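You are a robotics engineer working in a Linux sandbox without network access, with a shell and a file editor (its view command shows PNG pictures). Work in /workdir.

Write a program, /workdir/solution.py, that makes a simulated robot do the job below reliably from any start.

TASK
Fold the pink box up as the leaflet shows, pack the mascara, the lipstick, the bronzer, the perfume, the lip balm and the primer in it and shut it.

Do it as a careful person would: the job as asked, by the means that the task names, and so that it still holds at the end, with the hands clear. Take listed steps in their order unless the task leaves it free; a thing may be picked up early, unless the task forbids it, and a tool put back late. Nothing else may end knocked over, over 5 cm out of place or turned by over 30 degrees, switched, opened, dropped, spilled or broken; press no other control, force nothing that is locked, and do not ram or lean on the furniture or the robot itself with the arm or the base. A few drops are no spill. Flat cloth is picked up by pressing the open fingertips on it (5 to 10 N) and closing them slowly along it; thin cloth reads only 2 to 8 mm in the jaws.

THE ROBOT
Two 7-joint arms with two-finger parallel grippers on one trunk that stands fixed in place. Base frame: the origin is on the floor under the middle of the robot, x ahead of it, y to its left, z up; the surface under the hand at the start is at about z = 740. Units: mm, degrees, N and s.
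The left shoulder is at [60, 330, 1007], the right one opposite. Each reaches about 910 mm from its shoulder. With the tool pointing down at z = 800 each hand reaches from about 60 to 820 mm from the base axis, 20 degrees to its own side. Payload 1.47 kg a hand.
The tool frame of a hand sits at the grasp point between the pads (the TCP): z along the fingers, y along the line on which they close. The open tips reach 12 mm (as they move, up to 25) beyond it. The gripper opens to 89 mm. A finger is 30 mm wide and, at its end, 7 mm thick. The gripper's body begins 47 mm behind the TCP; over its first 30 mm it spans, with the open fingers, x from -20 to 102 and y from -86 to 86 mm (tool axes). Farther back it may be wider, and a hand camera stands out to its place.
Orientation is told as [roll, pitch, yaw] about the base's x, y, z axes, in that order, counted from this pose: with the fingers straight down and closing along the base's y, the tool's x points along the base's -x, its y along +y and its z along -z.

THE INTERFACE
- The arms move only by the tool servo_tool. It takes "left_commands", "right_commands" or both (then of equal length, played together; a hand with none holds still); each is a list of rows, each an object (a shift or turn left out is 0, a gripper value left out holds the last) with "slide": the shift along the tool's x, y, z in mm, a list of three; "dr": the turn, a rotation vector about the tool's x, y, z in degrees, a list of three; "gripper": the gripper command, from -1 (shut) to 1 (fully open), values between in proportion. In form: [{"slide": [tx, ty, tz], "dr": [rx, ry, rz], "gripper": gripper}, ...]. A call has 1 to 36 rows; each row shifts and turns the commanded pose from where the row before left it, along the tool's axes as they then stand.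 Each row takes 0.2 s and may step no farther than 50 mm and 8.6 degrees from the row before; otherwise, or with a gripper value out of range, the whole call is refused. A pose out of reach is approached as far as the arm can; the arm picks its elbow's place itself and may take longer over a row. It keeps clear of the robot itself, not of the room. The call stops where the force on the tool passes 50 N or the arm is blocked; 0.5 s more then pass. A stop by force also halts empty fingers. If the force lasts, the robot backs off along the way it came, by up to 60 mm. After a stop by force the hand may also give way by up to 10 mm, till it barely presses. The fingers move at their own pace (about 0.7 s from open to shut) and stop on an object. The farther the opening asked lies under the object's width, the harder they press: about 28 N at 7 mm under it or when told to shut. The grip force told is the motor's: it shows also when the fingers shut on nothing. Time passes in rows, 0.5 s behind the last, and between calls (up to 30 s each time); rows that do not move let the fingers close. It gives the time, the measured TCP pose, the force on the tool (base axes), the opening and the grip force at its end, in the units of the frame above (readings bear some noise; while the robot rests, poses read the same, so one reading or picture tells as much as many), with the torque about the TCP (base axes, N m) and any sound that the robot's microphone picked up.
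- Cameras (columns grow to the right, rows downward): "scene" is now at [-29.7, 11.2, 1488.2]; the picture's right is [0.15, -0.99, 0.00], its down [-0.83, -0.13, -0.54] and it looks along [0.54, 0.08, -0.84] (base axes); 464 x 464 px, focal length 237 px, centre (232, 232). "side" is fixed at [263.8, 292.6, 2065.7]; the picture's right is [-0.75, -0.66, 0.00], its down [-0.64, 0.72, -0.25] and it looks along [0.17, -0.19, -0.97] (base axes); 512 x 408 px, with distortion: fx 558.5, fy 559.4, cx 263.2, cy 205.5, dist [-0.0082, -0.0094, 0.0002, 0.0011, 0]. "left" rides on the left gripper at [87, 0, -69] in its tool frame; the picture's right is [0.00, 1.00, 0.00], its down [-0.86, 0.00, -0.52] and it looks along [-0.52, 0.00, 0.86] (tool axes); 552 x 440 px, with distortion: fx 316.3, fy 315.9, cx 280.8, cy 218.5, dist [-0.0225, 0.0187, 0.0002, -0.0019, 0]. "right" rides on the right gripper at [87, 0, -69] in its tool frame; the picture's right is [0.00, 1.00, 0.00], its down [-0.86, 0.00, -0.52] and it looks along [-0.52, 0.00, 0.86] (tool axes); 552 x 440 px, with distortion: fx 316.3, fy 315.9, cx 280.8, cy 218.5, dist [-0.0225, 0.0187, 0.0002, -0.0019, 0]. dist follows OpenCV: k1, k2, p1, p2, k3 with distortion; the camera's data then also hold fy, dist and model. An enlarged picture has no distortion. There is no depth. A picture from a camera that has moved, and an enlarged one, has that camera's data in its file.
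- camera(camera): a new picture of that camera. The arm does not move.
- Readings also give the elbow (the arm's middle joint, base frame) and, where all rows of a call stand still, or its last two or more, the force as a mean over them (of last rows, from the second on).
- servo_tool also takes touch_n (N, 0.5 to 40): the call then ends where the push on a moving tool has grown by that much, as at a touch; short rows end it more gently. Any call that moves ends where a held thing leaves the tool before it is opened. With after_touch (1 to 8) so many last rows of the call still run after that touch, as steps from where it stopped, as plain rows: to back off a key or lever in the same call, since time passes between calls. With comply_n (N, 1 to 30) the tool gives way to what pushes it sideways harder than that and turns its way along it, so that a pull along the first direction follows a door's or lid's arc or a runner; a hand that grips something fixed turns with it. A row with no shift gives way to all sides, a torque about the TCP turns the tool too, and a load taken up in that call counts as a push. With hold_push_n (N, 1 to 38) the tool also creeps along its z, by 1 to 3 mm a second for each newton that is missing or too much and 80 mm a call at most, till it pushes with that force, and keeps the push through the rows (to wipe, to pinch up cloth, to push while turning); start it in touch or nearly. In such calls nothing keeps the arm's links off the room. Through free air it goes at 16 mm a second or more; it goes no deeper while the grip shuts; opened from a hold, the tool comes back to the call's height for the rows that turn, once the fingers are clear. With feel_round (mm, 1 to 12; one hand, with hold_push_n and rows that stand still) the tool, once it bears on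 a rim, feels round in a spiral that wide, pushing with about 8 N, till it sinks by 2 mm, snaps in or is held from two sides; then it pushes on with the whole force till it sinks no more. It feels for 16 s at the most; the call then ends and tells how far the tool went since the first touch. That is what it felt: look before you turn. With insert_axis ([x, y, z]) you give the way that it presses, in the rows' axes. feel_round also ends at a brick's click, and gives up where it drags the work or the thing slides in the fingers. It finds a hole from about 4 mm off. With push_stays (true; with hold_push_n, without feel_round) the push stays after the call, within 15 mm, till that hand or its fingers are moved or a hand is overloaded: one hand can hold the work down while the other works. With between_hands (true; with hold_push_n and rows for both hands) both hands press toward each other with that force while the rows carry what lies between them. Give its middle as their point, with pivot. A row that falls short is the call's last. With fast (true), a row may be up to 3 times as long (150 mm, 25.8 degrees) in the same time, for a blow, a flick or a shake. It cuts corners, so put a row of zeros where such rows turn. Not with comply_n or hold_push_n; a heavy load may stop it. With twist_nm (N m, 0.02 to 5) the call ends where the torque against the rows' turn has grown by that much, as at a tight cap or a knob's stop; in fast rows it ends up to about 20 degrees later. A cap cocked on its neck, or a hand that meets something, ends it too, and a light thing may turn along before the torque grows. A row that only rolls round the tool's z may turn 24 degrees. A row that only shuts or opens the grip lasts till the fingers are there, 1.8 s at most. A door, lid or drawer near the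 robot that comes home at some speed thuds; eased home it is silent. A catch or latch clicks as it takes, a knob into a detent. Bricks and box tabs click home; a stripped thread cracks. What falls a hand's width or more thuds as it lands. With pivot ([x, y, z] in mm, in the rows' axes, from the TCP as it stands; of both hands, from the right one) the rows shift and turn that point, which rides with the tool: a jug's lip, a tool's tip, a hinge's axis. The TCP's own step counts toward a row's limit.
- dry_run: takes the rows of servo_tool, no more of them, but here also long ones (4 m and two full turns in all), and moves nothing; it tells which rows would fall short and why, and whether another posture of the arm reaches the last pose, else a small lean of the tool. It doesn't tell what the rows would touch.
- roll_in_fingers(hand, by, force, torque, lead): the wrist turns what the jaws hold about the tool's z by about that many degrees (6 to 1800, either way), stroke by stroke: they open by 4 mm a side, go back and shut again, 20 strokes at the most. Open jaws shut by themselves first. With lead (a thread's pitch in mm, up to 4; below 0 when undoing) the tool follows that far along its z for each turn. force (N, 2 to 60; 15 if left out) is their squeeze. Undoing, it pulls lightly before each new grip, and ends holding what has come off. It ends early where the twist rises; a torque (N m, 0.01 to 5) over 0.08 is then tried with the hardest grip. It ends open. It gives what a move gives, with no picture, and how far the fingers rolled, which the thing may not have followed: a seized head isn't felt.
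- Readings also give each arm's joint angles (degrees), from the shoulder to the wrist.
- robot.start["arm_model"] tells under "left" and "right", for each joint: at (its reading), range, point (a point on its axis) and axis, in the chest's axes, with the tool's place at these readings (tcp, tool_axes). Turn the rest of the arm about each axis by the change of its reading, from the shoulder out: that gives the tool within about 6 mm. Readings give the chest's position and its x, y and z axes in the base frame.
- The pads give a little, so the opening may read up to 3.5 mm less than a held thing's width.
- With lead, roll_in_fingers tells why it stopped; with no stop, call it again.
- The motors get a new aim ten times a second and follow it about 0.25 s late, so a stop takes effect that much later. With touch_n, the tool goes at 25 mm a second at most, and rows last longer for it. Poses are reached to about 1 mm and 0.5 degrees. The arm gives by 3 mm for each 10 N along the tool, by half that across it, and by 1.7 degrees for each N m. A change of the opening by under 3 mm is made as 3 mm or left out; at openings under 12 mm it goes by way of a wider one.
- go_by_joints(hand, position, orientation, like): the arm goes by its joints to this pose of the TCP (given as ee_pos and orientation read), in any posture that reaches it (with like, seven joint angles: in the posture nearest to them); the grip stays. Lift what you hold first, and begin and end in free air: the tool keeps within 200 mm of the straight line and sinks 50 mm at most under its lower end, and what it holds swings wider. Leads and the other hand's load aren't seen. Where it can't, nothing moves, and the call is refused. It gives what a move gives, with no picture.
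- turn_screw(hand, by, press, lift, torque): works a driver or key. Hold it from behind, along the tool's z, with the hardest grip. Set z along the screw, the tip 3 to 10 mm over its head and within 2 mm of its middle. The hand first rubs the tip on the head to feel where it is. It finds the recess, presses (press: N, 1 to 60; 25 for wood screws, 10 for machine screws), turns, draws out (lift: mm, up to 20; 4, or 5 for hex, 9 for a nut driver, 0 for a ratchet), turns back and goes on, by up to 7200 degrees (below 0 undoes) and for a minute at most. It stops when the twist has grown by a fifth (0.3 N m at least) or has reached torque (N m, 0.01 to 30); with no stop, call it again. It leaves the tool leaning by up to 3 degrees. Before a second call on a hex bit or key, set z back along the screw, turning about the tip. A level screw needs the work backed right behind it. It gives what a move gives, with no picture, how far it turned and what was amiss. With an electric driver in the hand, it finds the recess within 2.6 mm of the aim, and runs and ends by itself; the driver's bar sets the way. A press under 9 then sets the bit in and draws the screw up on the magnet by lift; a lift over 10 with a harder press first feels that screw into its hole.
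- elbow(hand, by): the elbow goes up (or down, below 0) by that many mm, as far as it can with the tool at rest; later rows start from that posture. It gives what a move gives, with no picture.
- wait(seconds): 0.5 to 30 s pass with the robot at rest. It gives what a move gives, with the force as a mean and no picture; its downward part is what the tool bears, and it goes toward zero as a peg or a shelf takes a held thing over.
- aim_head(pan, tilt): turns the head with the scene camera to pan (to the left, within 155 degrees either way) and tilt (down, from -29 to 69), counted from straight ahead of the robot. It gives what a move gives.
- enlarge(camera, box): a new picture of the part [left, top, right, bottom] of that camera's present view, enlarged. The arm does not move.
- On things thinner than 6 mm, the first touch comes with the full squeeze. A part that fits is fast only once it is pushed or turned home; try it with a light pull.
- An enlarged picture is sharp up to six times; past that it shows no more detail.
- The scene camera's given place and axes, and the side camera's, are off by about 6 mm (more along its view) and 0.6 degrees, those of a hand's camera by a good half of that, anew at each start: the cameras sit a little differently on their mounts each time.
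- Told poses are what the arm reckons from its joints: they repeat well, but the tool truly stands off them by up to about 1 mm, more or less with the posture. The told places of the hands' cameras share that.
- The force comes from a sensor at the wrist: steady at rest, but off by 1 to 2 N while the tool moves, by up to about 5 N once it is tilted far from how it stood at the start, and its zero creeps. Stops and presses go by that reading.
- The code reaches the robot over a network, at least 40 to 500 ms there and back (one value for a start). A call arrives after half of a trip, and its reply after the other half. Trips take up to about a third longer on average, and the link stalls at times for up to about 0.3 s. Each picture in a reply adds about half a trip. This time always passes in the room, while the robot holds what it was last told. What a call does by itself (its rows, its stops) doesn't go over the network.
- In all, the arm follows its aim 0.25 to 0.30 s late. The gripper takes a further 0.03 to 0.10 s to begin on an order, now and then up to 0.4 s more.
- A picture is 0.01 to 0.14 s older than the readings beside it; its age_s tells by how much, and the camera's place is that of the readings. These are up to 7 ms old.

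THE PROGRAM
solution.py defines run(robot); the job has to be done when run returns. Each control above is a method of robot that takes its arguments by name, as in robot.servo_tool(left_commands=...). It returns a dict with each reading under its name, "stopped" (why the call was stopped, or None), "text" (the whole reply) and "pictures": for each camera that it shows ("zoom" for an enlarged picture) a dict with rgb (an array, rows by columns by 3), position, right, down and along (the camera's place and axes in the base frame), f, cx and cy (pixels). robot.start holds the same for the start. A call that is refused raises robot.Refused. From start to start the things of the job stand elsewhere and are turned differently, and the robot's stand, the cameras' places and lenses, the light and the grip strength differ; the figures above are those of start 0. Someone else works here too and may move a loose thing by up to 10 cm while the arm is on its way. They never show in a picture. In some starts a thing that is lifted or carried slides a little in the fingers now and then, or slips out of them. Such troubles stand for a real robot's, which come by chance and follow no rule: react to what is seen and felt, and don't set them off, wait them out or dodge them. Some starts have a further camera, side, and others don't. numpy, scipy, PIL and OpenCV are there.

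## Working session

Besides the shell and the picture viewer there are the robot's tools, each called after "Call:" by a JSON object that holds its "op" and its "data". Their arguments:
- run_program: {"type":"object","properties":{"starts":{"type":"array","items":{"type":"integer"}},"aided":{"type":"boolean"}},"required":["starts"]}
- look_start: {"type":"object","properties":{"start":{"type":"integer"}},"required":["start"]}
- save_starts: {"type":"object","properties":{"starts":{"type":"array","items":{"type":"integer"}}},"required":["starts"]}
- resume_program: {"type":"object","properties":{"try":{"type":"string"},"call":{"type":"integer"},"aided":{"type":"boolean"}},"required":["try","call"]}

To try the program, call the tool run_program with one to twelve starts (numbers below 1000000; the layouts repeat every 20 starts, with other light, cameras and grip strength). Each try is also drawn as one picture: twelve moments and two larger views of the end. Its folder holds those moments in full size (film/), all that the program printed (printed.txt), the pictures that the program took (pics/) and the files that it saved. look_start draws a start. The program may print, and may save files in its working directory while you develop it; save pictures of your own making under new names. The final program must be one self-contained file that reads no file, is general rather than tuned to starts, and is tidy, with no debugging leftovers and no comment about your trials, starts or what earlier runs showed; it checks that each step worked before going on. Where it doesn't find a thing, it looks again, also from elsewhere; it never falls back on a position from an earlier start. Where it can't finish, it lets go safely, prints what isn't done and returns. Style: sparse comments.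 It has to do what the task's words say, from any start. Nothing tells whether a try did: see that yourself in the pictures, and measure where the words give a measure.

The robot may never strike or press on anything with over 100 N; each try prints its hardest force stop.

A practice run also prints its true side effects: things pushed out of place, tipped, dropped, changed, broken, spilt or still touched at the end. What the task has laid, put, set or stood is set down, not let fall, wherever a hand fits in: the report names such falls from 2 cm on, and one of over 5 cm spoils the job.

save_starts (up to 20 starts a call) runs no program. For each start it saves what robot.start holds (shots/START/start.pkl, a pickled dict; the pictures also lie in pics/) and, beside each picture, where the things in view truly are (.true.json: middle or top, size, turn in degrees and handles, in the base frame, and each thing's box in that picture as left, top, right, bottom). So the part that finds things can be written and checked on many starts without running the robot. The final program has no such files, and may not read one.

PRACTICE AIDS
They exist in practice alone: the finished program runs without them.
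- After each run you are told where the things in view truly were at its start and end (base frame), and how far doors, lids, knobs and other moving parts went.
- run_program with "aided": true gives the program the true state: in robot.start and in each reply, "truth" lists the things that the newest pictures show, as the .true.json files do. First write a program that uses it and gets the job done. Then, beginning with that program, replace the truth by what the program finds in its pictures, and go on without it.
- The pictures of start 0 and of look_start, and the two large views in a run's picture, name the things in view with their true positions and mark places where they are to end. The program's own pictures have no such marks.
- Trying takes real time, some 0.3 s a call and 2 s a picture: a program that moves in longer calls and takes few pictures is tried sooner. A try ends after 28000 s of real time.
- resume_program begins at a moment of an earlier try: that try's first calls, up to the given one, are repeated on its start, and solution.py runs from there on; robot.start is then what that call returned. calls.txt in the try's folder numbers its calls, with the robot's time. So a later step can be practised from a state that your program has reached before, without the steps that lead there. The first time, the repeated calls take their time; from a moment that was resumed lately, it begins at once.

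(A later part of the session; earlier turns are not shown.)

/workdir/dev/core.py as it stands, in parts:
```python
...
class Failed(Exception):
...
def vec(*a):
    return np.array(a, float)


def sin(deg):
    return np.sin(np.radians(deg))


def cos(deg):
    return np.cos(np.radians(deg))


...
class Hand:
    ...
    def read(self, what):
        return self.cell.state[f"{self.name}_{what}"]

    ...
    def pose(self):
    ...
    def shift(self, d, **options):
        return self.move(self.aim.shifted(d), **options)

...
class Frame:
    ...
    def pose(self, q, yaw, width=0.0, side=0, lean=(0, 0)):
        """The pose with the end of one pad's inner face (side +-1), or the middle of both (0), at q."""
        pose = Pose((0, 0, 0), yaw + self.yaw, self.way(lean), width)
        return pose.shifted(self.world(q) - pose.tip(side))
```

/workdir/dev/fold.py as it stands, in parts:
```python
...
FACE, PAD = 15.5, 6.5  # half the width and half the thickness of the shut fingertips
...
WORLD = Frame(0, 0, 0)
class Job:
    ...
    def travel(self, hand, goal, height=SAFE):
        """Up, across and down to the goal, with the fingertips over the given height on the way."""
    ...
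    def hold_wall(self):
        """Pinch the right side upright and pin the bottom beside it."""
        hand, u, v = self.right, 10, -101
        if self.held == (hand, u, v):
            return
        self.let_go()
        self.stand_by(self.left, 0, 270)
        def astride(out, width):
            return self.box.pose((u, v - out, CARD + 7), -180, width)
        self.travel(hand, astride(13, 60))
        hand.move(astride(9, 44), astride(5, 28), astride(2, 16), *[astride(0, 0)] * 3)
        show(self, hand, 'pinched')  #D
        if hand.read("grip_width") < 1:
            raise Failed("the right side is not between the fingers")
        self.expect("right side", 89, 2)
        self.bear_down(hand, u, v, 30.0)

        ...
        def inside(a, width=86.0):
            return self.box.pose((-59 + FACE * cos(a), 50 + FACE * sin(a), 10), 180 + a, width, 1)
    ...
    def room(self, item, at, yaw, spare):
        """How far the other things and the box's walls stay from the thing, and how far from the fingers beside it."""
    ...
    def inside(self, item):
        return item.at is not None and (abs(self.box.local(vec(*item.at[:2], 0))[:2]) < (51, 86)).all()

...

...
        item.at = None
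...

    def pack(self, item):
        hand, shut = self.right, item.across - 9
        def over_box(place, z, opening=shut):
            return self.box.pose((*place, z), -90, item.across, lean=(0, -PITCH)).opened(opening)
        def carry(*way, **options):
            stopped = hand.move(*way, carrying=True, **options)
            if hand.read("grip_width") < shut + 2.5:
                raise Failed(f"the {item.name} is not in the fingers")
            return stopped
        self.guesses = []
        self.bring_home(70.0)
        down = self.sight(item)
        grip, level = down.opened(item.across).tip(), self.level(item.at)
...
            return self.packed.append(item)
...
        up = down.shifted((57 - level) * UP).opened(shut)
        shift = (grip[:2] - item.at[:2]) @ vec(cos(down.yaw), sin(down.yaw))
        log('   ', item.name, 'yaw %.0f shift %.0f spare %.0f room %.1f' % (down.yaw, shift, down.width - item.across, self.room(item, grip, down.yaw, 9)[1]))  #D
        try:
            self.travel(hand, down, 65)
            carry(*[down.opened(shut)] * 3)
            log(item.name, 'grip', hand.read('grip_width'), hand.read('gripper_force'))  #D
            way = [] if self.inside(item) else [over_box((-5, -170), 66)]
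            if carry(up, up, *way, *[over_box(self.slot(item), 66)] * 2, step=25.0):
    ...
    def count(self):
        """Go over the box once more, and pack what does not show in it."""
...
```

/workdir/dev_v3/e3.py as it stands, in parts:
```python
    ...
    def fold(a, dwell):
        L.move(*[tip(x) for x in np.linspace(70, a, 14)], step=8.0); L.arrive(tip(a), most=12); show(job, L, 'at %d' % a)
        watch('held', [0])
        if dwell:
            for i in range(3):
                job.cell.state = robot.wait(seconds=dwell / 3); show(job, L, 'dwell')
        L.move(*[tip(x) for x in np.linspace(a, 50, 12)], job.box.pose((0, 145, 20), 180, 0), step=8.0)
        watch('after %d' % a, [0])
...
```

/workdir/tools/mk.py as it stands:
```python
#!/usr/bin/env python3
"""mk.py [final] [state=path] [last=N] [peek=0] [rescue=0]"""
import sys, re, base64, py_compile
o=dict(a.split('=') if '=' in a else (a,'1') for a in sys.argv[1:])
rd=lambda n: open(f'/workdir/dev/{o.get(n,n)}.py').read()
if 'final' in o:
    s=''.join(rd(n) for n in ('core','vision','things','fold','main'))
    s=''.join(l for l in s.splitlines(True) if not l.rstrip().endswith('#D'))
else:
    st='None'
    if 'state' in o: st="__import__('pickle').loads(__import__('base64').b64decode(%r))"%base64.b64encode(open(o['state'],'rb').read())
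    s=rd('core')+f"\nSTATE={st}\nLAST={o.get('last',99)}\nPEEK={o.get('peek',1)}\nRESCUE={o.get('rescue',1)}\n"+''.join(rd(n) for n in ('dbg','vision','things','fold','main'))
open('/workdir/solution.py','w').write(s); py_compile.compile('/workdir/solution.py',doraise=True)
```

```bash
cd /workdir && grep -v "spot 220" runs/088_start5905/log.txt | cut -c1-170; python3 tools/mk.py main=main_crowd state=runs/083_start5905/state15.pkl last=2 peek=0 rescue=0
```

```text
SET [[459.0, -197.0, 757.0], 124.0, [447.0, -220.0, 758.0], 124.0]
    mascara spot 30 0.78 [ 457. -196.  124.] err [-2.  1.  0.]
    mascara yaw -236 shift 0 spare 7 room -12.7
    came down r [  55.  -414.3   31.2] F [-0.1  0.3  1.1] w 25.6
FAILED the right hand came down on something n=333
  LOOK n=341 [396.6 217.7   0.7] moved [ 0.3 -0.1 -0.1] err [ 0.6  0.7 -0.3] L1674 stray [0, 0, 0] flap=47/? Rwing=85/91
    mascara spot 30 0.80 [ 457.5 -196.5  124. ] err [-1.5  0.5  0. ]
    mascara yaw -236 shift 0 spare 7 room -12.6
    came down r [  55.8 -414.8   31.4] F [-0.5  0.1  1.3] w 26.0
FAILED the right hand came down on something n=354
  LOOK n=363 [396.8 217.7   0.7] moved [ 0.3  0.  -0. ] err [ 0.8  0.7 -0.3] L1672 stray [0, 0, 0] flap=47/? Rwing=85/91
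    mascara spot 30 0.79 [ 457.5 -196.   124. ] err [-1.5  1.   0. ]
    mascara yaw -236 shift 0 spare 7 room -10.0
    came down r [  55.2 -414.4   31.5] F [-0.1 -0.2  0.3] w 25.6
FAILED the right hand came down on something n=377
  LOOK n=385 [396.8 217.6   0.8] moved [-0.1 -0.1  0. ] err [ 0.8  0.6 -0.2] L1673 stray [0, 0, 0] flap=47/? Rwing=85/91
    mascara spot 30 0.80 [ 457.5 -196.   124. ] err [-1.5  1.   0. ]
    mascara yaw -236 shift 0 spare 7 room -10.0
    came down r [  55.1 -413.7   31.3] F [-0.6  0.   1.1] w 26.0
FAILED the right hand came down on something n=400
  LOOK n=408 [396.9 217.6   0.8] moved [ 0.1  0.1 -0. ] err [ 0.9  0.6 -0.2] L1673 stray [0, 0, 0] flap=47/? Rwing=84/91
    mascara spot 30 0.80 [ 457.5 -196.   124. ] err [-1.5  1.   0. ]
    mascara yaw -236 shift 0 spare 7 room -13.0
    came down r [  55.4 -413.8   31.5] F [-1.1  0.5  3.6] w 25.6
FAILED the right hand came down on something n=421
  LOOK n=429 [396.9 217.6   0.8] moved [ 0.1 -0.1  0. ] err [ 0.9  0.6 -0.2] L1677 stray [0, 0, 0] flap=47/? Rwing=85/91
    mascara spot 30 0.80 [ 457.5 -196.   124. ] err [-1.5  1.   0. ]
    mascara yaw -236 shift 0 spare 7 room -12.3
    came down r [  54.7 -414.6   31.3] F [-0.  -0.1  0.6] w 26.0
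FAILED the right hand came down on something n=443
STEP packing the mascara the right hand came down on something
    lipstick spot 30 0.85 [ 446.5 -218.   124. ] err [-0.5  1.  -1. ]
    lipstick yaw -236 shift 0 spare 26 room 58.1
    came down r [  43.4 -435.9   30.4] F [-0.4  0.1  1. ] w 46.0
FAILED the right hand came down on something n=449
  LOOK n=457 [396.7 217.7   0.8] moved [-0.3  0.2 -0. ] err [ 0.7  0.7 -0.2] L1671 stray [0, 0, 0] flap=47/? Rwing=86/91
    lipstick spot 30 0.84 [ 446.5 -218.   124. ] err [-0.5  1.  -1. ]
    lipstick yaw -236 shift 0 spare 7 room -15.1
    came down r [  44.3 -436.9   30.3] F [-0.5 -0.1  1.7] w 26.8
FAILED the right hand came down on something n=471
  LOOK n=480 [396.8 217.6   0.8] moved [ 0.1 -0.1  0. ] err [ 0.8  0.6 -0.2] L1678 stray [0, 0, 0] flap=47/? Rwing=88/91
    lipstick spot 30 0.84 [ 447.5 -218.   124. ] err [-0.5  1.   0. ]
    lipstick yaw -236 shift 0 spare 7 room -15.2
    came down r [  45.7 -435.6   30.3] F [-0.2  0.3  1.2] w 26.4
FAILED the right hand came down on something n=494
  LOOK n=502 [397.  217.6   0.8] moved [ 0.2 -0.1  0. ] err [ 1.   0.6 -0.2] L1678 stray [0, 0, 0] flap=47/? Rwing=85/91
    lipstick spot 30 0.84 [ 447.5 -218.   124. ] err [-0.5  1.   0. ]
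    lipstick yaw -236 shift 0 spare 7 room -15.2
    came down r [  44.2 -436.7   30.4] F [-0.9  0.   2.1] w 26.8
FAILED the right hand came down on something n=517
  LOOK n=525 [396.8 217.5   0.8] moved [-0.1 -0.1 -0. ] err [ 0.8  0.5 -0.2] L1709 stray [0, 0, 0] flap=47/?
    lipstick spot 30 0.84 [ 448. -218.  124.] err [0. 1. 1.]
    lipstick yaw -236 shift 0 spare 7 room -15.0
    came down r [  45.5 -435.8   30.4] F [-0.2 -0.4  1.2] w 26.8
FAILED the right hand came down on something n=539
  LOOK n=548 [396.8 217.7   0.8] moved [-0.   0.2 -0. ] err [ 0.8  0.7 -0.2] L1675 stray [0, 0, 0] flap=47/? Rwing=85/91
    lipstick spot 30 0.84 [ 447.5 -217.   124. ] err [-1.5  2.   0. ]
    lipstick yaw -236 shift 0 spare 7 room -14.9
    came down r [  44.1 -435.8   30.2] F [-0.5 -0.1  1.2] w 26.8
FAILED the right hand came down on something n=563
STEP packing the lipstick the right hand came down on something
```

Call:
{"op": "resume_program", "data": {"try": "083_start5905", "call": 304, "aided": true}}

```text
start 5905: the program ran to its end; ended at 1084 s after 282 calls; force stops 0; side effects: box mascara is still touched; picture: runs/089_start5905/film.png
truly, at the start (base frame, mm): pink box middle [494.0, 175.0, 741.0], turned -73.0 degrees; mascara middle [503.0, -167.0, 757.0], turned 124.0 degrees; pink box inside top [496.0, 175.0, 743.0], turned -73.0 degrees; lipstick middle [447.0, -220.0, 758.0], turned 124.0 degrees; bronzer middle [592.0, -138.0, 757.0], turned 124.0 degrees; perfume middle [394.0, -142.0, 761.0], turned 124.0 degrees; lip balm middle [468.0, -77.0, 758.0], turned 124.0 degrees; primer middle [539.0, -57.0, 760.0], turned 124.0 degrees; small work board middle [496.0, -135.0, 744.0], turned 124.0 degrees; pink box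 inner wall middle [358.0, 132.0, 741.0], turned to 0.0 degrees (shut 90.0, open 0.0); pink box wall top middle [381.0, 139.0, 741.0], turned to -0.0 degrees (shut 90.0, open 0.0); pink box front wall middle [405.0, 147.0, 741.0], turned to -0.0 degrees (shut 90.0, open 0.0); pink box right front ear middle [440.0, 29.0, 741.0], turned to -0.0 degrees (shut 90.0, open 0.0); pink box left front ear middle [366.0, 264.0, 741.0], turned to -0.0 degrees (shut 90.0, open 0.0); pink box right side middle [531.0, 57.0, 741.0], turned to 0.0 degrees (shut 90.0, open 0.0); pink box left side middle [457.0, 292.0, 741.0], turned to 0.0 degrees (shut 90.0, open 0.0)
truly, at the end (base frame, mm): pink box middle [396.0, 217.0, 741.0], turned -89.0 degrees; mascara middle [454.0, -201.0, 759.0], turned 125.0 degrees; pink box inside top [397.0, 217.0, 743.0], turned -89.0 degrees; lipstick middle [443.0, -222.0, 758.0], turned 125.0 degrees; bronzer middle [592.0, -138.0, 757.0], turned 124.0 degrees; perfume middle [394.0, -142.0, 761.0], turned 124.0 degrees; lip balm middle [468.0, -77.0, 758.0], turned 124.0 degrees; primer middle [539.0, -57.0, 760.0], turned 124.0 degrees; small work board middle [496.0, -135.0, 744.0], turned 124.0 degrees; pink box left side middle [394.0, 318.0, 763.0], turned to 89.4 degrees (shut 90.0, open 0.0); pink box left back ear middle [462.0, 295.0, 763.0], turned to 90.0 degrees (shut 90.0, open 0.0); pink box left lid wing middle [549.0, 316.0, 818.0], turned to 91.0 degrees (shut 90.0, open 0.0); pink box wall top middle [327.0, 215.0, 784.0], turned to 92.4 degrees (shut 90.0, open 0.0); pink box inner wall middle [331.0, 215.0, 763.0], turned to 86.6 degrees (shut 90.0, open 0.0); pink box front wall middle [324.0, 215.0, 763.0], turned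 to 89.3 degrees (shut 90.0, open 0.0); pink box back wall middle [485.0, 218.0, 754.0], turned to 34.3 degrees (shut 90.0, open 0.0)
truly, parts that move: pink box inner wall turns from 90 (shut) to 0 (open) degrees: 0 at the start, 0 to 86.6 on the way, 86.6 at the end; pink box wall top turns from 90 (shut) to 0 (open) degrees: -0 at the start, -0 to 92.4 on the way, 92.4 at the end; pink box front wall turns from 90 (shut) to 0 (open) degrees: -0 at the start, -0 to 89.3 on the way, 89.3 at the end; pink box right front ear turns from 90 (shut) to 0 (open) degrees: -0 at the start, -0 to -0 on the way, -0 at the end; pink box left front ear turns from 90 (shut) to 0 (open) degrees: -0 at the start, -0 to -0 on the way, -0 at the end; pink box right side turns from 90 (shut) to 0 (open) degrees: 0 at the start, 0 to 90.3 on the way, 90.3 at the end; pink box left side turns from 90 (shut) to 0 (open) degrees: 0 at the start, 0 to 89.4 on the way, 89.4 at the end; pink box right back ear turns from 90 (shut) to 0 (open) degrees: 90.2 at the start, 90.2 to 90.2 on the way, 90.2 at the end
```

```bash
cd /workdir && grep -v "spot 220" runs/089_start5905/log.txt | cut -c1-170
```

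```text
SET [[452.0, -202.0, 757.0], 124.0, [442.0, -222.0, 758.0], 124.0]
    mascara spot 30 0.81 [ 451.5 -200.   124. ] err [-0.5  2.   0. ]
    mascara yaw -236 shift 0 spare 7 room -10.3
    came down r [  49.5 -419.    31.2] F [-0.  -0.6  1.2] w 25.6
FAILED the right hand came down on something n=334
  LOOK n=342 [396.8 217.4   0.8] moved [ 0.5 -0.4 -0. ] err [ 0.8  0.4 -0.2] L1682 stray [0, 0, 0] top=89/92 flap=47/? Rwing=85/91
    mascara spot 30 0.82 [ 451.5 -200.   124. ] err [-0.5  2.   0. ]
    mascara yaw -236 shift 0 spare 7 room -10.7
    came down r [  49.1 -417.6   31.4] F [-0.  -0.3  1.3] w 26.0
FAILED the right hand came down on something n=355
  LOOK n=363 [396.8 217.5   0.8] moved [-0.   0.1 -0. ] err [ 0.8  0.5 -0.2] L1708 stray [0, 0, 0] top=89/92 flap=47/?
    mascara spot 30 0.81 [ 451.5 -200.   124. ] err [-0.5  2.  -1. ]
    mascara yaw -236 shift 0 spare 7 room -10.7
    came down r [  49.7 -418.1   31.4] F [-0.3  0.2  1. ] w 25.6
FAILED the right hand came down on something n=378
  LOOK n=386 [396.8 217.4   0.7] moved [-0. -0. -0.] err [ 0.8  0.4 -0.3] L1697 stray [0, 0, 0] top=89/92 flap=47/?
    mascara spot 30 0.82 [ 451.5 -200.   126. ] err [-0.5  2.   1. ]
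    mascara yaw -234 shift 0 spare 7 room -10.3
    came down r [  49.1 -418.    31.4] F [-1.   0.1  1.6] w 26.0
FAILED the right hand came down on something n=401
  LOOK n=409 [396.7 217.5   0.8] moved [-0.   0.1  0. ] err [ 0.7  0.5 -0.2] L1666 stray [0, 0, 0] top=89/92 flap=47/?
    mascara spot 30 0.81 [ 451.5 -200.   126. ] err [-0.5  2.   1. ]
    mascara yaw -234 shift 0 spare 7 room -10.7
    came down r [  49.5 -417.6   31.4] F [-0.3  0.7  1.1] w 26.0
FAILED the right hand came down on something n=423
  LOOK n=431 [396.9 217.5   0.7] moved [ 0.1  0.  -0. ] err [ 0.9  0.5 -0.3] L1669 stray [0, 0, 0] top=89/92 flap=47/?
    mascara spot 30 0.82 [ 451.5 -200.   126. ] err [-0.5  2.   1. ]
    mascara yaw -234 shift 0 spare 7 room -11.0
    came down r [  49.8 -418.2   31.3] F [-0.1 -0.5  1.4] w 26.0
FAILED the right hand came down on something n=446
STEP packing the mascara the right hand came down on something
    lipstick spot 30 0.84 [ 442.  -221.5  124. ] err [-1.   0.5 -1. ]
    lipstick spot 30 0.84 [ 442.  -221.5  124. ] err [-1.   0.5 -1. ]
    lipstick yaw -236 shift 0 spare 26 room 58.5
    came down r [  39.8 -439.5   30.5] F [-0.1  0.1  0.6] w 45.6
FAILED the right hand came down on something n=456
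  LOOK n=464 [396.7 217.5   0.7] moved [-0.1 -0.  -0. ] err [ 0.7  0.5 -0.3] L1677 stray [0, 0, 0] top=89/92 flap=47/?
    lipstick spot 30 0.82 [ 442.5 -222.   124. ] err [-0.5  0.  -1. ]
    lipstick spot 30 0.84 [ 442. -221.  124.] err [-1.  1. -1.]
    lipstick yaw -236 shift 0 spare 7 room -14.9
    came down r [  40.  -438.6   30.2] F [ 0.2 -0.1  0.3] w 26.8
FAILED the right hand came down on something n=482
  LOOK n=490 [396.7 217.6   0.8] moved [-0.   0.1  0. ] err [ 0.7  0.6 -0.2] L1677 stray [0, 0, 0] top=89/92 flap=47/? Rwing=88/91
    lipstick spot 30 0.82 [ 442.  -221.5  124. ] err [-1.   0.5 -1. ]
    lipstick spot 30 0.84 [ 442.  -221.5  124. ] err [-1.   0.5 -1. ]
    lipstick yaw -236 shift 0 spare 7 room -15.4
    came down r [  40.6 -440.2   30.3] F [-0.1  0.1 -0.2] w 26.8
FAILED the right hand came down on something n=507
  LOOK n=515 [396.7 217.5   0.7] moved [ 0.  -0.1 -0. ] err [ 0.7  0.5 -0.3] L1681 stray [0, 0, 0] top=89/92 flap=47/?
    lipstick spot 30 0.81 [ 442.  -221.5  124. ] err [-1.   0.5 -1. ]
    lipstick spot 30 0.83 [ 442.5 -221.5  124. ] err [-0.5  0.5 -1. ]
    lipstick yaw -236 shift 0 spare 7 room -15.1
    came down r [  40.6 -439.7   30.4] F [-0.6  0.3  0.9] w 26.8
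FAILED the right hand came down on something n=533
  LOOK n=542 [396.7 217.6   0.8] moved [-0.   0.1  0. ] err [ 0.7  0.6 -0.2] L1672 stray [0, 0, 0] top=89/92 flap=47/?
    lipstick spot 30 0.81 [ 442.  -221.5  124. ] err [-1.   0.5 -1. ]
    lipstick spot 30 0.83 [ 442.  -221.5  124. ] err [-1.   0.5 -1. ]
    lipstick yaw -236 shift 0 spare 7 room -15.3
    came down r [  40.  -440.2   30.4] F [ 0.1 -0.   0.1] w 26.8
FAILED the right hand came down on something n=560
  LOOK n=568 [396.8 217.5   0.8] moved [ 0.  -0.2 -0. ] err [ 0.8  0.5 -0.2] L1673 stray [0, 0, 0] top=89/92 flap=47/? Rwing=85/91
    lipstick spot 30 0.81 [ 442.  -221.5  124. ] err [-1.   0.5 -1. ]
    lipstick spot 30 0.84 [ 442.  -221.5  124. ] err [-1.   0.5 -1. ]
    lipstick yaw -236 shift 0 spare 7 room -14.9
    came down r [  40.1 -439.4   30.5] F [0.1 0.1 0. ] w 26.8
FAILED the right hand came down on something n=586
STEP packing the lipstick the right hand came down on something
```

```bash
cd /workdir && python3 - <<'E'
p='/workdir/dev/fold.py'; s=open(p).read()
def rep(old,new):
    global s
    assert s.count(old)==1, old
    s=s.replace(old,new)
a=s.index('    def spread(self, hand):'); b=s.index('    def pack(self, item):')
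s=s[:a]+'''    def push_clear(self, item, yaw):
        """Push a hemmed-in thing along its length with the shut fingertips."""
        hand, at, level = self.right, item.at[:2], self.level(item.at)
        def merit(way):
            behind, ahead = self.room(item, at - 38 * way, yaw, 9)[0], self.room(item, at + 55 * way, yaw, 9)[1]
            return 5 * min(behind + 2, 0.0) + min(ahead, 10.0) - 40 * (self.level(at + 55 * way) != level)
        way = max((s * vec(cos(yaw), sin(yaw)) for s in (1, -1)), key=merit)
        item.at = None
        self.travel(hand, WORLD.pose((*(at - (item.along / 2 + FACE + 6) * way), level + 6), yaw), 65)
        hand.shift(48 * vec(*way, 0), step=5.0, touch_n=10)
        hand.shift(-6 * vec(*way, 0))

'''+s[b:]
rep('''        tight = self.room(item, grip, down.yaw, 9)[1] < 0
        if tight and self.inside(item):
            return self.packed.append(item)
''','''        _, room = self.room(item, grip, down.yaw, 9)
        if room < 0 and self.inside(item):
            return self.packed.append(item)
        if room < -3:
            self.push_clear(item, down.yaw)
            raise Failed(f"the {item.name} is hemmed in")
''')
rep('''            if tight and hand.aim.width == down.width:
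                self.spread(hand)
            elif hand.read''','''            if hand.read''')
open(p,'w').write(s)
E
python3 tools/mk.py main=main_crowd state=runs/083_start5905/state15.pkl last=2 peek=0 rescue=0
```

```text
(no output)
```

Call:
{"op": "resume_program", "data": {"try": "083_start5905", "call": 304, "aided": true}}

```text
start 5905: the program ran to its end; ended at 780 s after 93 calls; force stops 0; side effects: none; picture: runs/090_start5905/film.png
truly, at the start (base frame, mm): pink box middle [494.0, 175.0, 741.0], turned -73.0 degrees; mascara middle [503.0, -167.0, 757.0], turned 124.0 degrees; pink box inside top [496.0, 175.0, 743.0], turned -73.0 degrees; lipstick middle [447.0, -220.0, 758.0], turned 124.0 degrees; bronzer middle [592.0, -138.0, 757.0], turned 124.0 degrees; perfume middle [394.0, -142.0, 761.0], turned 124.0 degrees; lip balm middle [468.0, -77.0, 758.0], turned 124.0 degrees; primer middle [539.0, -57.0, 760.0], turned 124.0 degrees; small work board middle [496.0, -135.0, 744.0], turned 124.0 degrees; pink box inner wall middle [358.0, 132.0, 741.0], turned to 0.0 degrees (shut 90.0, open 0.0); pink box wall top middle [381.0, 139.0, 741.0], turned to -0.0 degrees (shut 90.0, open 0.0); pink box front wall middle [405.0, 147.0, 741.0], turned to -0.0 degrees (shut 90.0, open 0.0); pink box right front ear middle [440.0, 29.0, 741.0], turned to -0.0 degrees (shut 90.0, open 0.0); pink box left front ear middle [366.0, 264.0, 741.0], turned to -0.0 degrees (shut 90.0, open 0.0); pink box right side middle [531.0, 57.0, 741.0], turned to 0.0 degrees (shut 90.0, open 0.0); pink box left side middle [457.0, 292.0, 741.0], turned to 0.0 degrees (shut 90.0, open 0.0)
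truly, at the end (base frame, mm): pink box middle [396.0, 217.0, 741.0], turned -89.0 degrees; mascara middle [433.0, 256.0, 752.0], turned -89.0 degrees; pink box inside top [397.0, 217.0, 743.0], turned -89.0 degrees; lipstick middle [434.0, 165.0, 753.0], turned -89.0 degrees; bronzer middle [592.0, -138.0, 757.0], turned 124.0 degrees; perfume middle [362.0, -113.0, 761.0], turned 173.0 degrees; lip balm middle [468.0, -77.0, 758.0], turned 124.0 degrees; primer middle [539.0, -57.0, 760.0], turned 124.0 degrees; pink box right side middle [398.0, 116.0, 763.0], turned to 90.3 degrees (shut 90.0, open 0.0); pink box right front ear middle [329.0, 141.0, 763.0], turned to 89.5 degrees (shut 90.0, open 0.0); pink box right back ear middle [465.0, 141.0, 763.0], turned to 90.2 degrees (shut 90.0, open 0.0); pink box left side middle [394.0, 319.0, 763.0], turned to 89.4 degrees (shut 90.0, open 0.0); pink box right lid wing middle [553.0, 123.0, 818.0], turned to 91.3 degrees (shut 90.0, open 0.0); pink box left back ear middle [462.0, 296.0, 763.0], turned to 90.0 degrees (shut 90.0, open 0.0); pink box wall top middle [327.0, 215.0, 784.0], turned to 92.4 degrees (shut 90.0, open 0.0); pink box left lid wing middle [549.0, 317.0, 818.0], turned to 91.0 degrees (shut 90.0, open 0.0)
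truly, parts that move: pink box inner wall turns from 90 (shut) to 0 (open) degrees: 0 at the start, 0 to 86.6 on the way, 86.6 at the end; pink box wall top turns from 90 (shut) to 0 (open) degrees: -0 at the start, -0 to 92.4 on the way, 92.4 at the end; pink box front wall turns from 90 (shut) to 0 (open) degrees: -0 at the start, -0 to 89.3 on the way, 89.3 at the end; pink box right front ear turns from 90 (shut) to 0 (open) degrees: -0 at the start, -0 to 89.5 on the way, 89.5 at the end; pink box left front ear turns from 90 (shut) to 0 (open) degrees: -0 at the start, -0 to 89.5 on the way, 89.5 at the end; pink box right side turns from 90 (shut) to 0 (open) degrees: 0 at the start, 0 to 90.3 on the way, 90.3 at the end; pink box left side turns from 90 (shut) to 0 (open) degrees: 0 at the start, 0 to 89.4 on the way, 89.4 at the end; pink box right back ear turns from 90 (shut) to 0 (open) degrees: 90.2 at the start, 90.2 to 90.2 on the way, 90.2 at the end
```

```bash
cd /workdir && r=$(ls -d runs/* | tail -1); echo $r; grep -v "spot 220" $r/log.txt | cut -c1-150 | head -40
```

```text
runs/090_start5905
SET [[452.0, -201.0, 757.0], 124.0, [443.0, -222.0, 758.0], 124.0]
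    mascara spot 30 0.82 [ 451.5 -199.5  124. ] err [-0.5  1.5  0. ]
FAILED the mascara is hemmed in n=333
  LOOK n=340 [396.8 217.5   0.8] moved [ 0.5 -0.3 -0.1] err [ 0.8  0.5 -0.2] L1700 stray [0, 0, 0] top=89/92 flap=47/? Rwing=85/91
    mascara spot 30 0.80 [ 429.5 -163.   122. ] err [-0.5  1.  -1. ]
FAILED the mascara is hemmed in n=352
  LOOK n=359 [396.8 217.5   0.8] moved [-0.  0.  0.] err [ 0.8  0.5 -0.2] L1692 stray [0, 0, 0] top=89/92 flap=47/? Rwing=85/91
    mascara spot 30 0.78 [ 411.5 -124.5  120. ] err [-0.5  0.5  0. ]
    mascara yaw -240 shift 0 spare 11 room 0.3
mascara grip 18.8 24.6
  LOOK n=374 [396.4 216.8   1. ] moved [-0.4 -0.7  0.3] err [ 0.4 -0.2 -0.1] L1261 stray [0, 0, 0] top=89/92 inner=90/87 Lfear=85/?
    mascara held [0.  0.5] 0.60 [432.8 257.9  90. ] err [-1.2  0.9 -1. ]
    down r [36.3 39.1 10.8] F [0.  0.3 0.7] w 18.8
    mascara spot 30 0.83 [431.7 254.9  90. ] err [-1.3 -1.1 -1. ]
    placed [36.  37.5] [36 40]
STEP packing the mascara None
    lipstick spot 30 0.83 [ 399.5 -175.5  136. ] err [-0.5  0.5 -1. ]
    lipstick yaw -224 shift 0 spare 26 room 29.4
lipstick grip 19.9 23.4
  LOOK n=391 [396.5 217.4   0.7] moved [ 0.   0.6 -0.3] err [ 0.5  0.4 -0.4] L1363 stray [0, 0, 0] top=89/92 inner=90/87 flap=48/?
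    lipstick held [-0.5  1. ] 0.46 [431.9 167.1  90. ] err [-1.1  1.1 -1. ]
    down r [ 35.7 -52.9  10.3] F [0.  0.  0.4] w 19.9
    lipstick spot 30 0.84 [432.1 163.9  90. ] err [-1.9 -1.1 -1. ]
    placed [ 35. -54.] [ 36 -52]
STEP packing the lipstick None
```

```bash
cd /workdir && ls && ls dev tools && wc -l dev/*.py && ls runs | tail -20
```

```text
__pycache__
dev
dev_old
dev_v3
final_v1.py
final_v2.py
final_v3.py
pics
runs
shots
solution.py
start0
tools
dev:
core.py
dbg.py
e1.py
e10.py
e11.py
e12.py
e13.py
e14.py
e15.py
e2.py
e3.py
e4.py
e5.py
e6.py
e7.py
e8.py
e9.py
fold.py
fold_old.txt
fold_x.py
fold_y.py
lib0.py
main.py
main_crowd.py
main_sweep.py
things.py
vision.py

tools:
arms.py
callpics.py
endpics.py
last.sh
mk.py
mk.sh
mont.py
ov.py
rect.py
res.sh
retrypics.py
t1.py
t10.py
t11.py
t12.py
t13.py
t14.py
t15.py
t16.py
t17.py
t18.py
t19.py
t2.py
t20.py
t21.py
t22.py
t23.py
t24.py
t25.py
t26.py
t3.py
t4.py
t5.py
t6.py
t7.py
t8.py
t9.py
top.py
vis.py
   243 dev/core.py
    62 dev/dbg.py
    11 dev/e1.py
    28 dev/e10.py
    13 dev/e11.py
    35 dev/e12.py
    23 dev/e13.py
    72 dev/e14.py
   106 dev/e15.py
    14 dev/e2.py
    26 dev/e3.py
    18 dev/e4.py
     7 dev/e5.py
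     5 dev/e6.py
    17 dev/e7.py
    13 dev/e8.py
    42 dev/e9.py
   730 dev/fold.py
   507 dev/fold_x.py
   703 dev/fold_y.py
    89 dev/lib0.py
    17 dev/main.py
    25 dev/main_crowd.py
    27 dev/main_sweep.py
    59 dev/things.py
   306 dev/vision.py
  3198 total
082_start5213
082_start5314
082_start5415
082_start5516
082_start5617
082_start5718
082_start5800
082_start5905
082_start6008
082_start6112
083_start5905
084_start5905
085_start5905
086_start13
086_start5905
086_start948
087_start5905
088_start5905
089_start5905
090_start5905
```

```bash
cd /workdir && cat dev/main.py && cat tools/mk.py
```

```text
def run(robot):
    robot = Proxy(robot)  #D
    job = Job(robot)
    steps = job.steps()
    if STATE: restore(job, STATE)  #D
    for i, (_, step) in enumerate(steps):
        if STATE and i < STATE['step']: continue  #D
        save(job, i); log('STEP', i, _, 'n=%d t=%.0f' % (robot.n, job.cell.state['clock']))  #D
        if i > LAST: return  #D
        trouble = job.attempt(step)
        if trouble:
            job.attempt(job.withdraw, 1)
            print(f"Not done, as {trouble}: {', '.join(what for what, _ in steps[i:])}.")
            return
    print("The box is folded, packed and shut.")
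#!/usr/bin/env python3
"""mk.py [final] [state=path] [last=N] [peek=0] [rescue=0]"""
import sys, re, base64, py_compile
o=dict(a.split('=') if '=' in a else (a,'1') for a in sys.argv[1:])
rd=lambda n: open(f'/workdir/dev/{o.get(n,n)}.py').read()
if 'final' in o:
    s=''.join(rd(n) for n in ('core','vision','things','fold','main'))
    s=''.join(l for l in s.splitlines(True) if not l.rstrip().endswith('#D'))
else:
    st='None'
    if 'state' in o: st="__import__('pickle').loads(__import__('base64').b64decode(%r))"%base64.b64encode(open(o['state'],'rb').read())
    s=rd('core')+f"\nSTATE={st}\nLAST={o.get('last',99)}\nPEEK={o.get('peek',1)}\nRESCUE={o.get('rescue',1)}\n"+''.join(rd(n) for n in ('dbg','vision','things','fold','main'))
open('/workdir/solution.py','w').write(s); py_compile.compile('/workdir/solution.py',doraise=True)
```

```bash
cd /workdir && cat dev/core.py dev/things.py dev/main_crowd.py
```

```text
"""Folds the pink mailer box in the leaflet's order, packs the six cosmetics and shuts the lid. Lengths in mm, angles in degrees."""
import re
from functools import partial

import numpy as np
import cv2
from scipy.optimize import least_squares
from scipy.spatial.transform import Rotation

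TABLE = 740.0
CARD = 3.0
OPEN = 89.0
R_DOWN = np.diag([-1.0, 1.0, -1.0])
UP = np.array([0.0, 0.0, 1.0])


class Failed(Exception):
    pass


def vec(*a):
    return np.array(a, float)


def sin(deg):
    return np.sin(np.radians(deg))


def cos(deg):
    return np.cos(np.radians(deg))


def norm(a):
    return float(np.linalg.norm(a))


def wrap(deg):
    return (deg + 180.0) % 360.0 - 180.0


def turn(rotvec):
    return Rotation.from_rotvec(rotvec, degrees=True).as_matrix()


def spin(deg):
    return turn([0.0, 0.0, deg])


def reach(width):
    """How far the fingertips stand beyond the TCP at this opening."""
    return np.sqrt(56.7 ** 2 - ((width - 17.0) / 2) ** 2) - 31.6


class Pose:
    """TCP position, unwrapped yaw, the lean of the hand's top (degrees along x, y) and the opening."""

    def __init__(self, p, yaw, lean=(0, 0), width=0.0):
        self.p, self.yaw, self.lean, self.width = np.array(p, float), float(yaw), np.array(lean[:2], float), float(width)

    @property
    def axes(self):
        return turn([-self.lean[1], self.lean[0], 0.0]) @ spin(self.yaw) @ R_DOWN

    def tip(self, side=0):
        return self.p + self.axes @ vec(0, side * self.width / 2, reach(self.width))

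    def shifted(self, d):
        return Pose(self.p + d, self.yaw, self.lean, self.width)

    def opened(self, width):
        return Pose(self.p, self.yaw, self.lean, width)

    def toward(self, other, t):
        return Pose(self.p + t * (other.p - self.p), self.yaw + t * (other.yaw - self.yaw),
                    self.lean + t * (other.lean - self.lean), other.width)


class Hand:
    def __init__(self, cell, name):
        self.cell, self.name = cell, name
        self.sign = 1 if name == "left" else -1
        self.shoulder = vec(60, 330 * self.sign)
        self.zero = np.zeros(3)
        self.aim = Pose((0, 0, 0), 0, width=OPEN)
        self.sync()

    def read(self, what):
        return self.cell.state[f"{self.name}_{what}"]

    @property
    def pose(self):
        p = np.array(self.read("ee_pos"), float)
        R = Rotation.from_euler("xyz", self.read("orientation"), degrees=True).as_matrix()
        top = R[:, 2]
        lean = top[:2] / max(norm(top[:2]), 1e-9) * np.degrees(np.arccos(np.clip(top[2], -1, 1)))
        flat = turn([-lean[1], lean[0], 0.0]).T @ R
        yaw = np.degrees(np.arctan2(flat[1, 0], flat[0, 0]))
        return Pose(p, self.aim.yaw + wrap(yaw - self.aim.yaw), lean, self.read("grip_width"))

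    @property
    def force(self):
        return np.array(self.read("wrist_force"), float) - self.zero

    def tare(self):
        self.zero = np.array(self.read("wrist_force"), float)

    def sync(self):
        self.aim = self.pose.opened(self.aim.width)

    def split(self, way, step):
        out, last = [], self.aim
        for goal in way:
            angle = abs(goal.yaw - last.yaw) + norm(goal.lean - last.lean)
            n = int(max(1, np.ceil(norm(goal.p - last.p) / step - 1e-6), np.ceil(angle / 8.4)))
            out += [last.toward(goal, (i + 1) / n) for i in range(n)]
            last = goal
        return out

    def rows(self, poses):
        out, last = [], self.aim
        for q in poses:
            R = last.axes
            out.append({"slide": (R.T @ (q.p - last.p)).tolist(),
                        "dr": Rotation.from_matrix(R.T @ q.axes).as_rotvec(degrees=True).tolist(),
                        "gripper": float(np.clip(q.width / 44.5 - 1, -1, 1))})
            last = q
        return out

    def move(self, *way, step=40.0, **options):
        return self.cell.play({self: self.split(way, step)}, **options)

    def shift(self, d, **options):
        return self.move(self.aim.shifted(d), **options)

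    def press(self, d, force, most, first=0.0, stiffness=2.0):
        """Go along d, by the given way at most, till the steady push there is about the force."""
        gone, step = 0.0, first
        while True:
            if step:
                self.shift(step * d, step=2.5)
                gone += step
            missing = force + self.force @ d
            if missing < 1.0:
                return True
            step = min(most - gone, 4.0, max(missing / stiffness, 2.0 if missing > force - 1.0 else 0.0))
            if step < 0.2:
                return False

    def keep_pressing(self, force):
        axis = self.aim.axes.T @ -UP
        self.cell.play({self: [self.aim] * 4}, hold_push_n=force, push_stays=True, insert_axis=axis.tolist(), comply_n=2)

    def links(self, angles):
        """The outer end of the elbow's housing, and the tool's place and axes, at these joint angles."""
        start = self.cell.robot.start
        model, R, t = start["arm_model"][self.name], np.transpose(start["chest axes"]), vec(*start["chest position"])
        ends = []
        for axis, point, change in zip(model["axis"], model["point"], angles - model["at"]):
            ends.append(R @ (point - 110 * vec(*axis)) + t)
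            joint = turn(change * vec(*axis))
            R, t = R @ joint, t + R @ (point - joint @ point)
        return ends[3], R @ model["tcp"] + t, R @ np.transpose(model["tool_axes"])

    def posture(self, goal, shoulder, descent):
        """Joint angles for the pose, the first near the given, that keep the right elbow off the room's wall through the descent."""
        usual = vec(shoulder, 0, 30 - shoulder, 120, 0, 70, 30 + self.sign * 180 - goal.yaw)
        def misses(angles, place):
            elbow, p, axes = self.links(angles)
            off = Rotation.from_matrix(axes.T @ goal.axes).as_rotvec(degrees=True)
            return vec(*(p - place), *(5 * off), min(0.0, elbow[1] + 410), 5 * min(0.0, angles[0] + 30), *(0.02 * (angles - usual)))
        def high_and_low(x):
            return vec(*misses(x[:7], goal.p), *misses(vec(x[0], *x[7:]), goal.p - descent * UP))
        return least_squares(high_and_low, vec(*usual, *usual[1:]), max_nfev=40).x[:7]

    def swing(self, goal, shoulder, descent=0.0):
        """Go there by the joints."""
        orientation = Rotation.from_matrix(goal.axes @ R_DOWN).as_euler("xyz", degrees=True)
        self.cell.state = self.cell.robot.go_by_joints(hand=self.name, position=goal.p.tolist(), orientation=orientation.tolist(),
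                                                       like=self.posture(goal, shoulder, descent).tolist())
        note(self.cell)  #D
        if self.cell.state["stopped"]:
            self.sync()
            raise Failed(f"the {self.name} arm met something on its way")
        self.aim.yaw = goal.yaw
        self.sync()


class Cell:
    def __init__(self, robot):
        self.robot, self.state, self.clicks = robot, robot.start, 0
        self.left, self.right = Hand(self, "left"), Hand(self, "right")

    def play(self, plan, carrying=False, **options):
        """Run the hands through their lists of poses; gives the reason of a stop, if any."""
        count, first = max(len(poses) for poses in plan.values()), 0
        while first < count:
            last = min(first + 36, count)
            part = {hand: (poses + [poses[-1]] * count)[first:last] for hand, poses in plan.items()}
            self.state = self.robot.servo_tool(**{f"{hand.name}_commands": hand.rows(poses) for hand, poses in part.items()}, **options)
            stopped, text = self.state["stopped"], self.state["text"]
            short = "out of reach" in text
            self.clicks += sum(line.count("click") for line in text.splitlines() if line.startswith("heard"))
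            note(self)  #D
            for hand in (self.left, self.right):
                if hand in part:
                    hand.aim = part[hand][-1]
                if stopped or short or hand not in part or "hold_push_n" in options:
                    hand.sync()
            if short and not stopped:
                raise Failed("a pose is out of reach")
            if stopped and (carrying or "held thing" not in stopped):
                return stopped
            if stopped:
                row = re.search(r"in row (\d+)", text)
                done = first + (int(row.group(1)) - 1 if row else last - first - 1)
                plan = {hand: hand.split(poses[min(done, len(poses) - 1):][:1], 10.0) + poses[done + 1:] for hand, poses in plan.items()}
                count, last = max(len(poses) for poses in plan.values()), 0
            first = last
        return None


class Frame:
    """The box's frame: u from its front to its lid, v to the left, z above the table."""

    def __init__(self, x, y, yaw):
        self.origin, self.yaw = vec(x, y, TABLE), float(yaw)

    def toward(self, other, t):
        return Frame(*(self.origin + t * (other.origin - self.origin))[:2], self.yaw + t * (other.yaw - self.yaw))

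    def way(self, d):
        return spin(self.yaw) @ vec(*d, *[0] * (3 - len(d)))

    def world(self, q):
        return self.origin + self.way(q)

    def local(self, p):
        return spin(-self.yaw) @ (p - self.origin)

    def pose(self, q, yaw, width=0.0, side=0, lean=(0, 0)):
        """The pose with the end of one pad's inner face (side +-1), or the middle of both (0), at q."""
        pose = Pose((0, 0, 0), yaw + self.yaw, self.way(lean), width)
        return pose.shifted(self.world(q) - pose.tip(side))


UNSEEN, LIKE = 0.3, 0.42


class Thing:
    """A block or a disc, told by colours that reach so far down from its top. In the box, other ones may tell it better."""

    def __init__(self, name, size, colours, down=None, slot=None, disc=False, sure=LIKE, boxed=None):
        self.name, self.colours, self.slot, self.disc, self.sure = name, colours, slot, disc, sure
        self.length, self.width, self.height = size
        self.down, self.boxed, self.at = down or self.height, boxed or colours, None
        self.along, self.across = (self.length, self.width) if self.length > 50 else (self.width, self.length)

    def outline(self, yaw):
        if self.disc:
            return self.length / 2 * np.array([(cos(a), sin(a)) for a in range(0, 360, 12)])
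        return np.array(both_sides([(-self.length, self.width), (self.length, self.width)])) / 2 @ spin(yaw)[:2, :2].T

    def stencil(self, yaw, eye, pitch):
        """What counts for and against the thing on the plane of its top, as seen from the eye."""
        n = int((np.hypot(self.length, self.width) / 2 + self.down * norm(eye[:2]) / eye[2] + 10) / pitch)
        top = self.outline(yaw)
        foot = top + (eye[:2] - top) * self.down / (eye[2] + self.down)
        mask = paint((2 * n + 1,) * 2, [cv2.convexHull(np.float32(np.vstack([top, foot]) / pitch + n))[:, 0]])
        ring = (cv2.distanceTransform(1 - mask, cv2.DIST_L2, 3) <= 6 / pitch) & (mask == 0)
        return cv2.GaussianBlur(np.float32(mask / mask.sum() - ring / ring.sum()), (0, 0), 1 / pitch)

    def match(self, view, likeness, near, level, far, yaws, pitch):
        z, steps, yaws = TABLE + level + self.height, int(far / pitch), [0] if self.disc else yaws
        stencils = [self.stencil(yaw, view.eye - (*near[:2], z), pitch) for yaw in yaws]
        half = (steps + len(stencils[0]) // 2) * pitch
        plane = grid(near[:2] - half, near[:2] + half + pitch / 2, pitch, z)
        q = view.project(plane)
        seen = np.float32(np.where(view.shows(q) & (view.depth(plane) > 40), sample(likeness, q), UNSEEN))
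        scores = np.array([cv2.matchTemplate(seen, stencil, cv2.TM_CCORR) for stencil in stencils])
        k, row, column = np.unravel_index(scores.argmax(), scores.shape)
        return scores.max(), vec(*(near[:2] + pitch * (vec(column, row) - steps)), yaws[k])

    def find(self, view, near, level, far):
        """How well the best place within so many mm looks like the thing, and its x, y and yaw."""
        pixels = int(0.7 * self.length * view.data["f"] / max(60.0, view.depth(vec(*near[:2], TABLE + level + self.height)))) * 2 + 1
        colours = self.boxed if level == CARD else self.colours
        likeness = np.float32(np.where(view.fingers(), UNSEEN, np.max([view.likeness(colour, pixels) for colour in colours], 0)))
        rough, yaws = max(2.0, self.width / 40), range(0, 180, 10 if self.length < 150 else 4)
        _, at = self.match(view, likeness, near, level, far, yaws, rough)
        _, at = self.match(view, likeness, at, level, 8 * rough, yaws, rough / 2)
        return self.match(view, likeness, at, level, 2 * rough, at[2] + np.arange(-8, 9, 2), rough / 4)


def things():
    board = Thing("board", (250, 200, 8), ["slate"])
    return board, [
        Thing("mascara", (96, 19, 19), ["purple"], slot=(36, 40)),
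        Thing("lipstick", (72, 20, 20), ["red", "gold"], slot=(36, -50)),
        Thing("bronzer", (48, 48, 18), ["black"], slot=(-18, 63), disc=True, boxed=["grey"]),
        Thing("perfume", (42, 34, 26), ["teal"], slot=(-18, 16)),
        Thing("lip balm", (36, 36, 20), ["yellow"], down=7, slot=(-18, -25), disc=True),
        Thing("primer", (34, 34, 24), ["white"], down=8, slot=(-18, -65), disc=True, sure=0.6)]


def run(robot):
    robot = Proxy(robot)
    job = Job(robot)
    steps = job.steps()
    restore(job, STATE)
    mascara, lipstick = job.items[:2]
    job.locate(mascara)
    hover = job.grasp(mascara, 95)
    job.reach_out(hover)
    robot.camera(camera="right")
    a, b = (vec(*robot.truth[n]["centre"][:2]) for n in ("mascara", "lipstick"))
    d = vec(-sin(hover.yaw), cos(hover.yaw))
    d *= np.sign((b - a) @ d)
    gap = (b - a) @ d - 19.5
    job.travel(job.right, WORLD.pose((*(a - 24 * d), 13), hover.yaw), 65)
    job.right.shift((24 - 9.5 - 7 + gap - LAST) * vec(*d, 0), step=5.0)
    job.right.shift(-6 * vec(*d, 0))
    job.right.shift(100 * UP)
    robot.camera(camera="right")
    log("SET", [robot.truth.get(n, {}).get(k) for n in ("mascara", "lipstick") for k in ("centre", "yaw")])
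    mascara.at = None
    for what, step in steps[15:17]:
        log("STEP", what, job.attempt(step))
```

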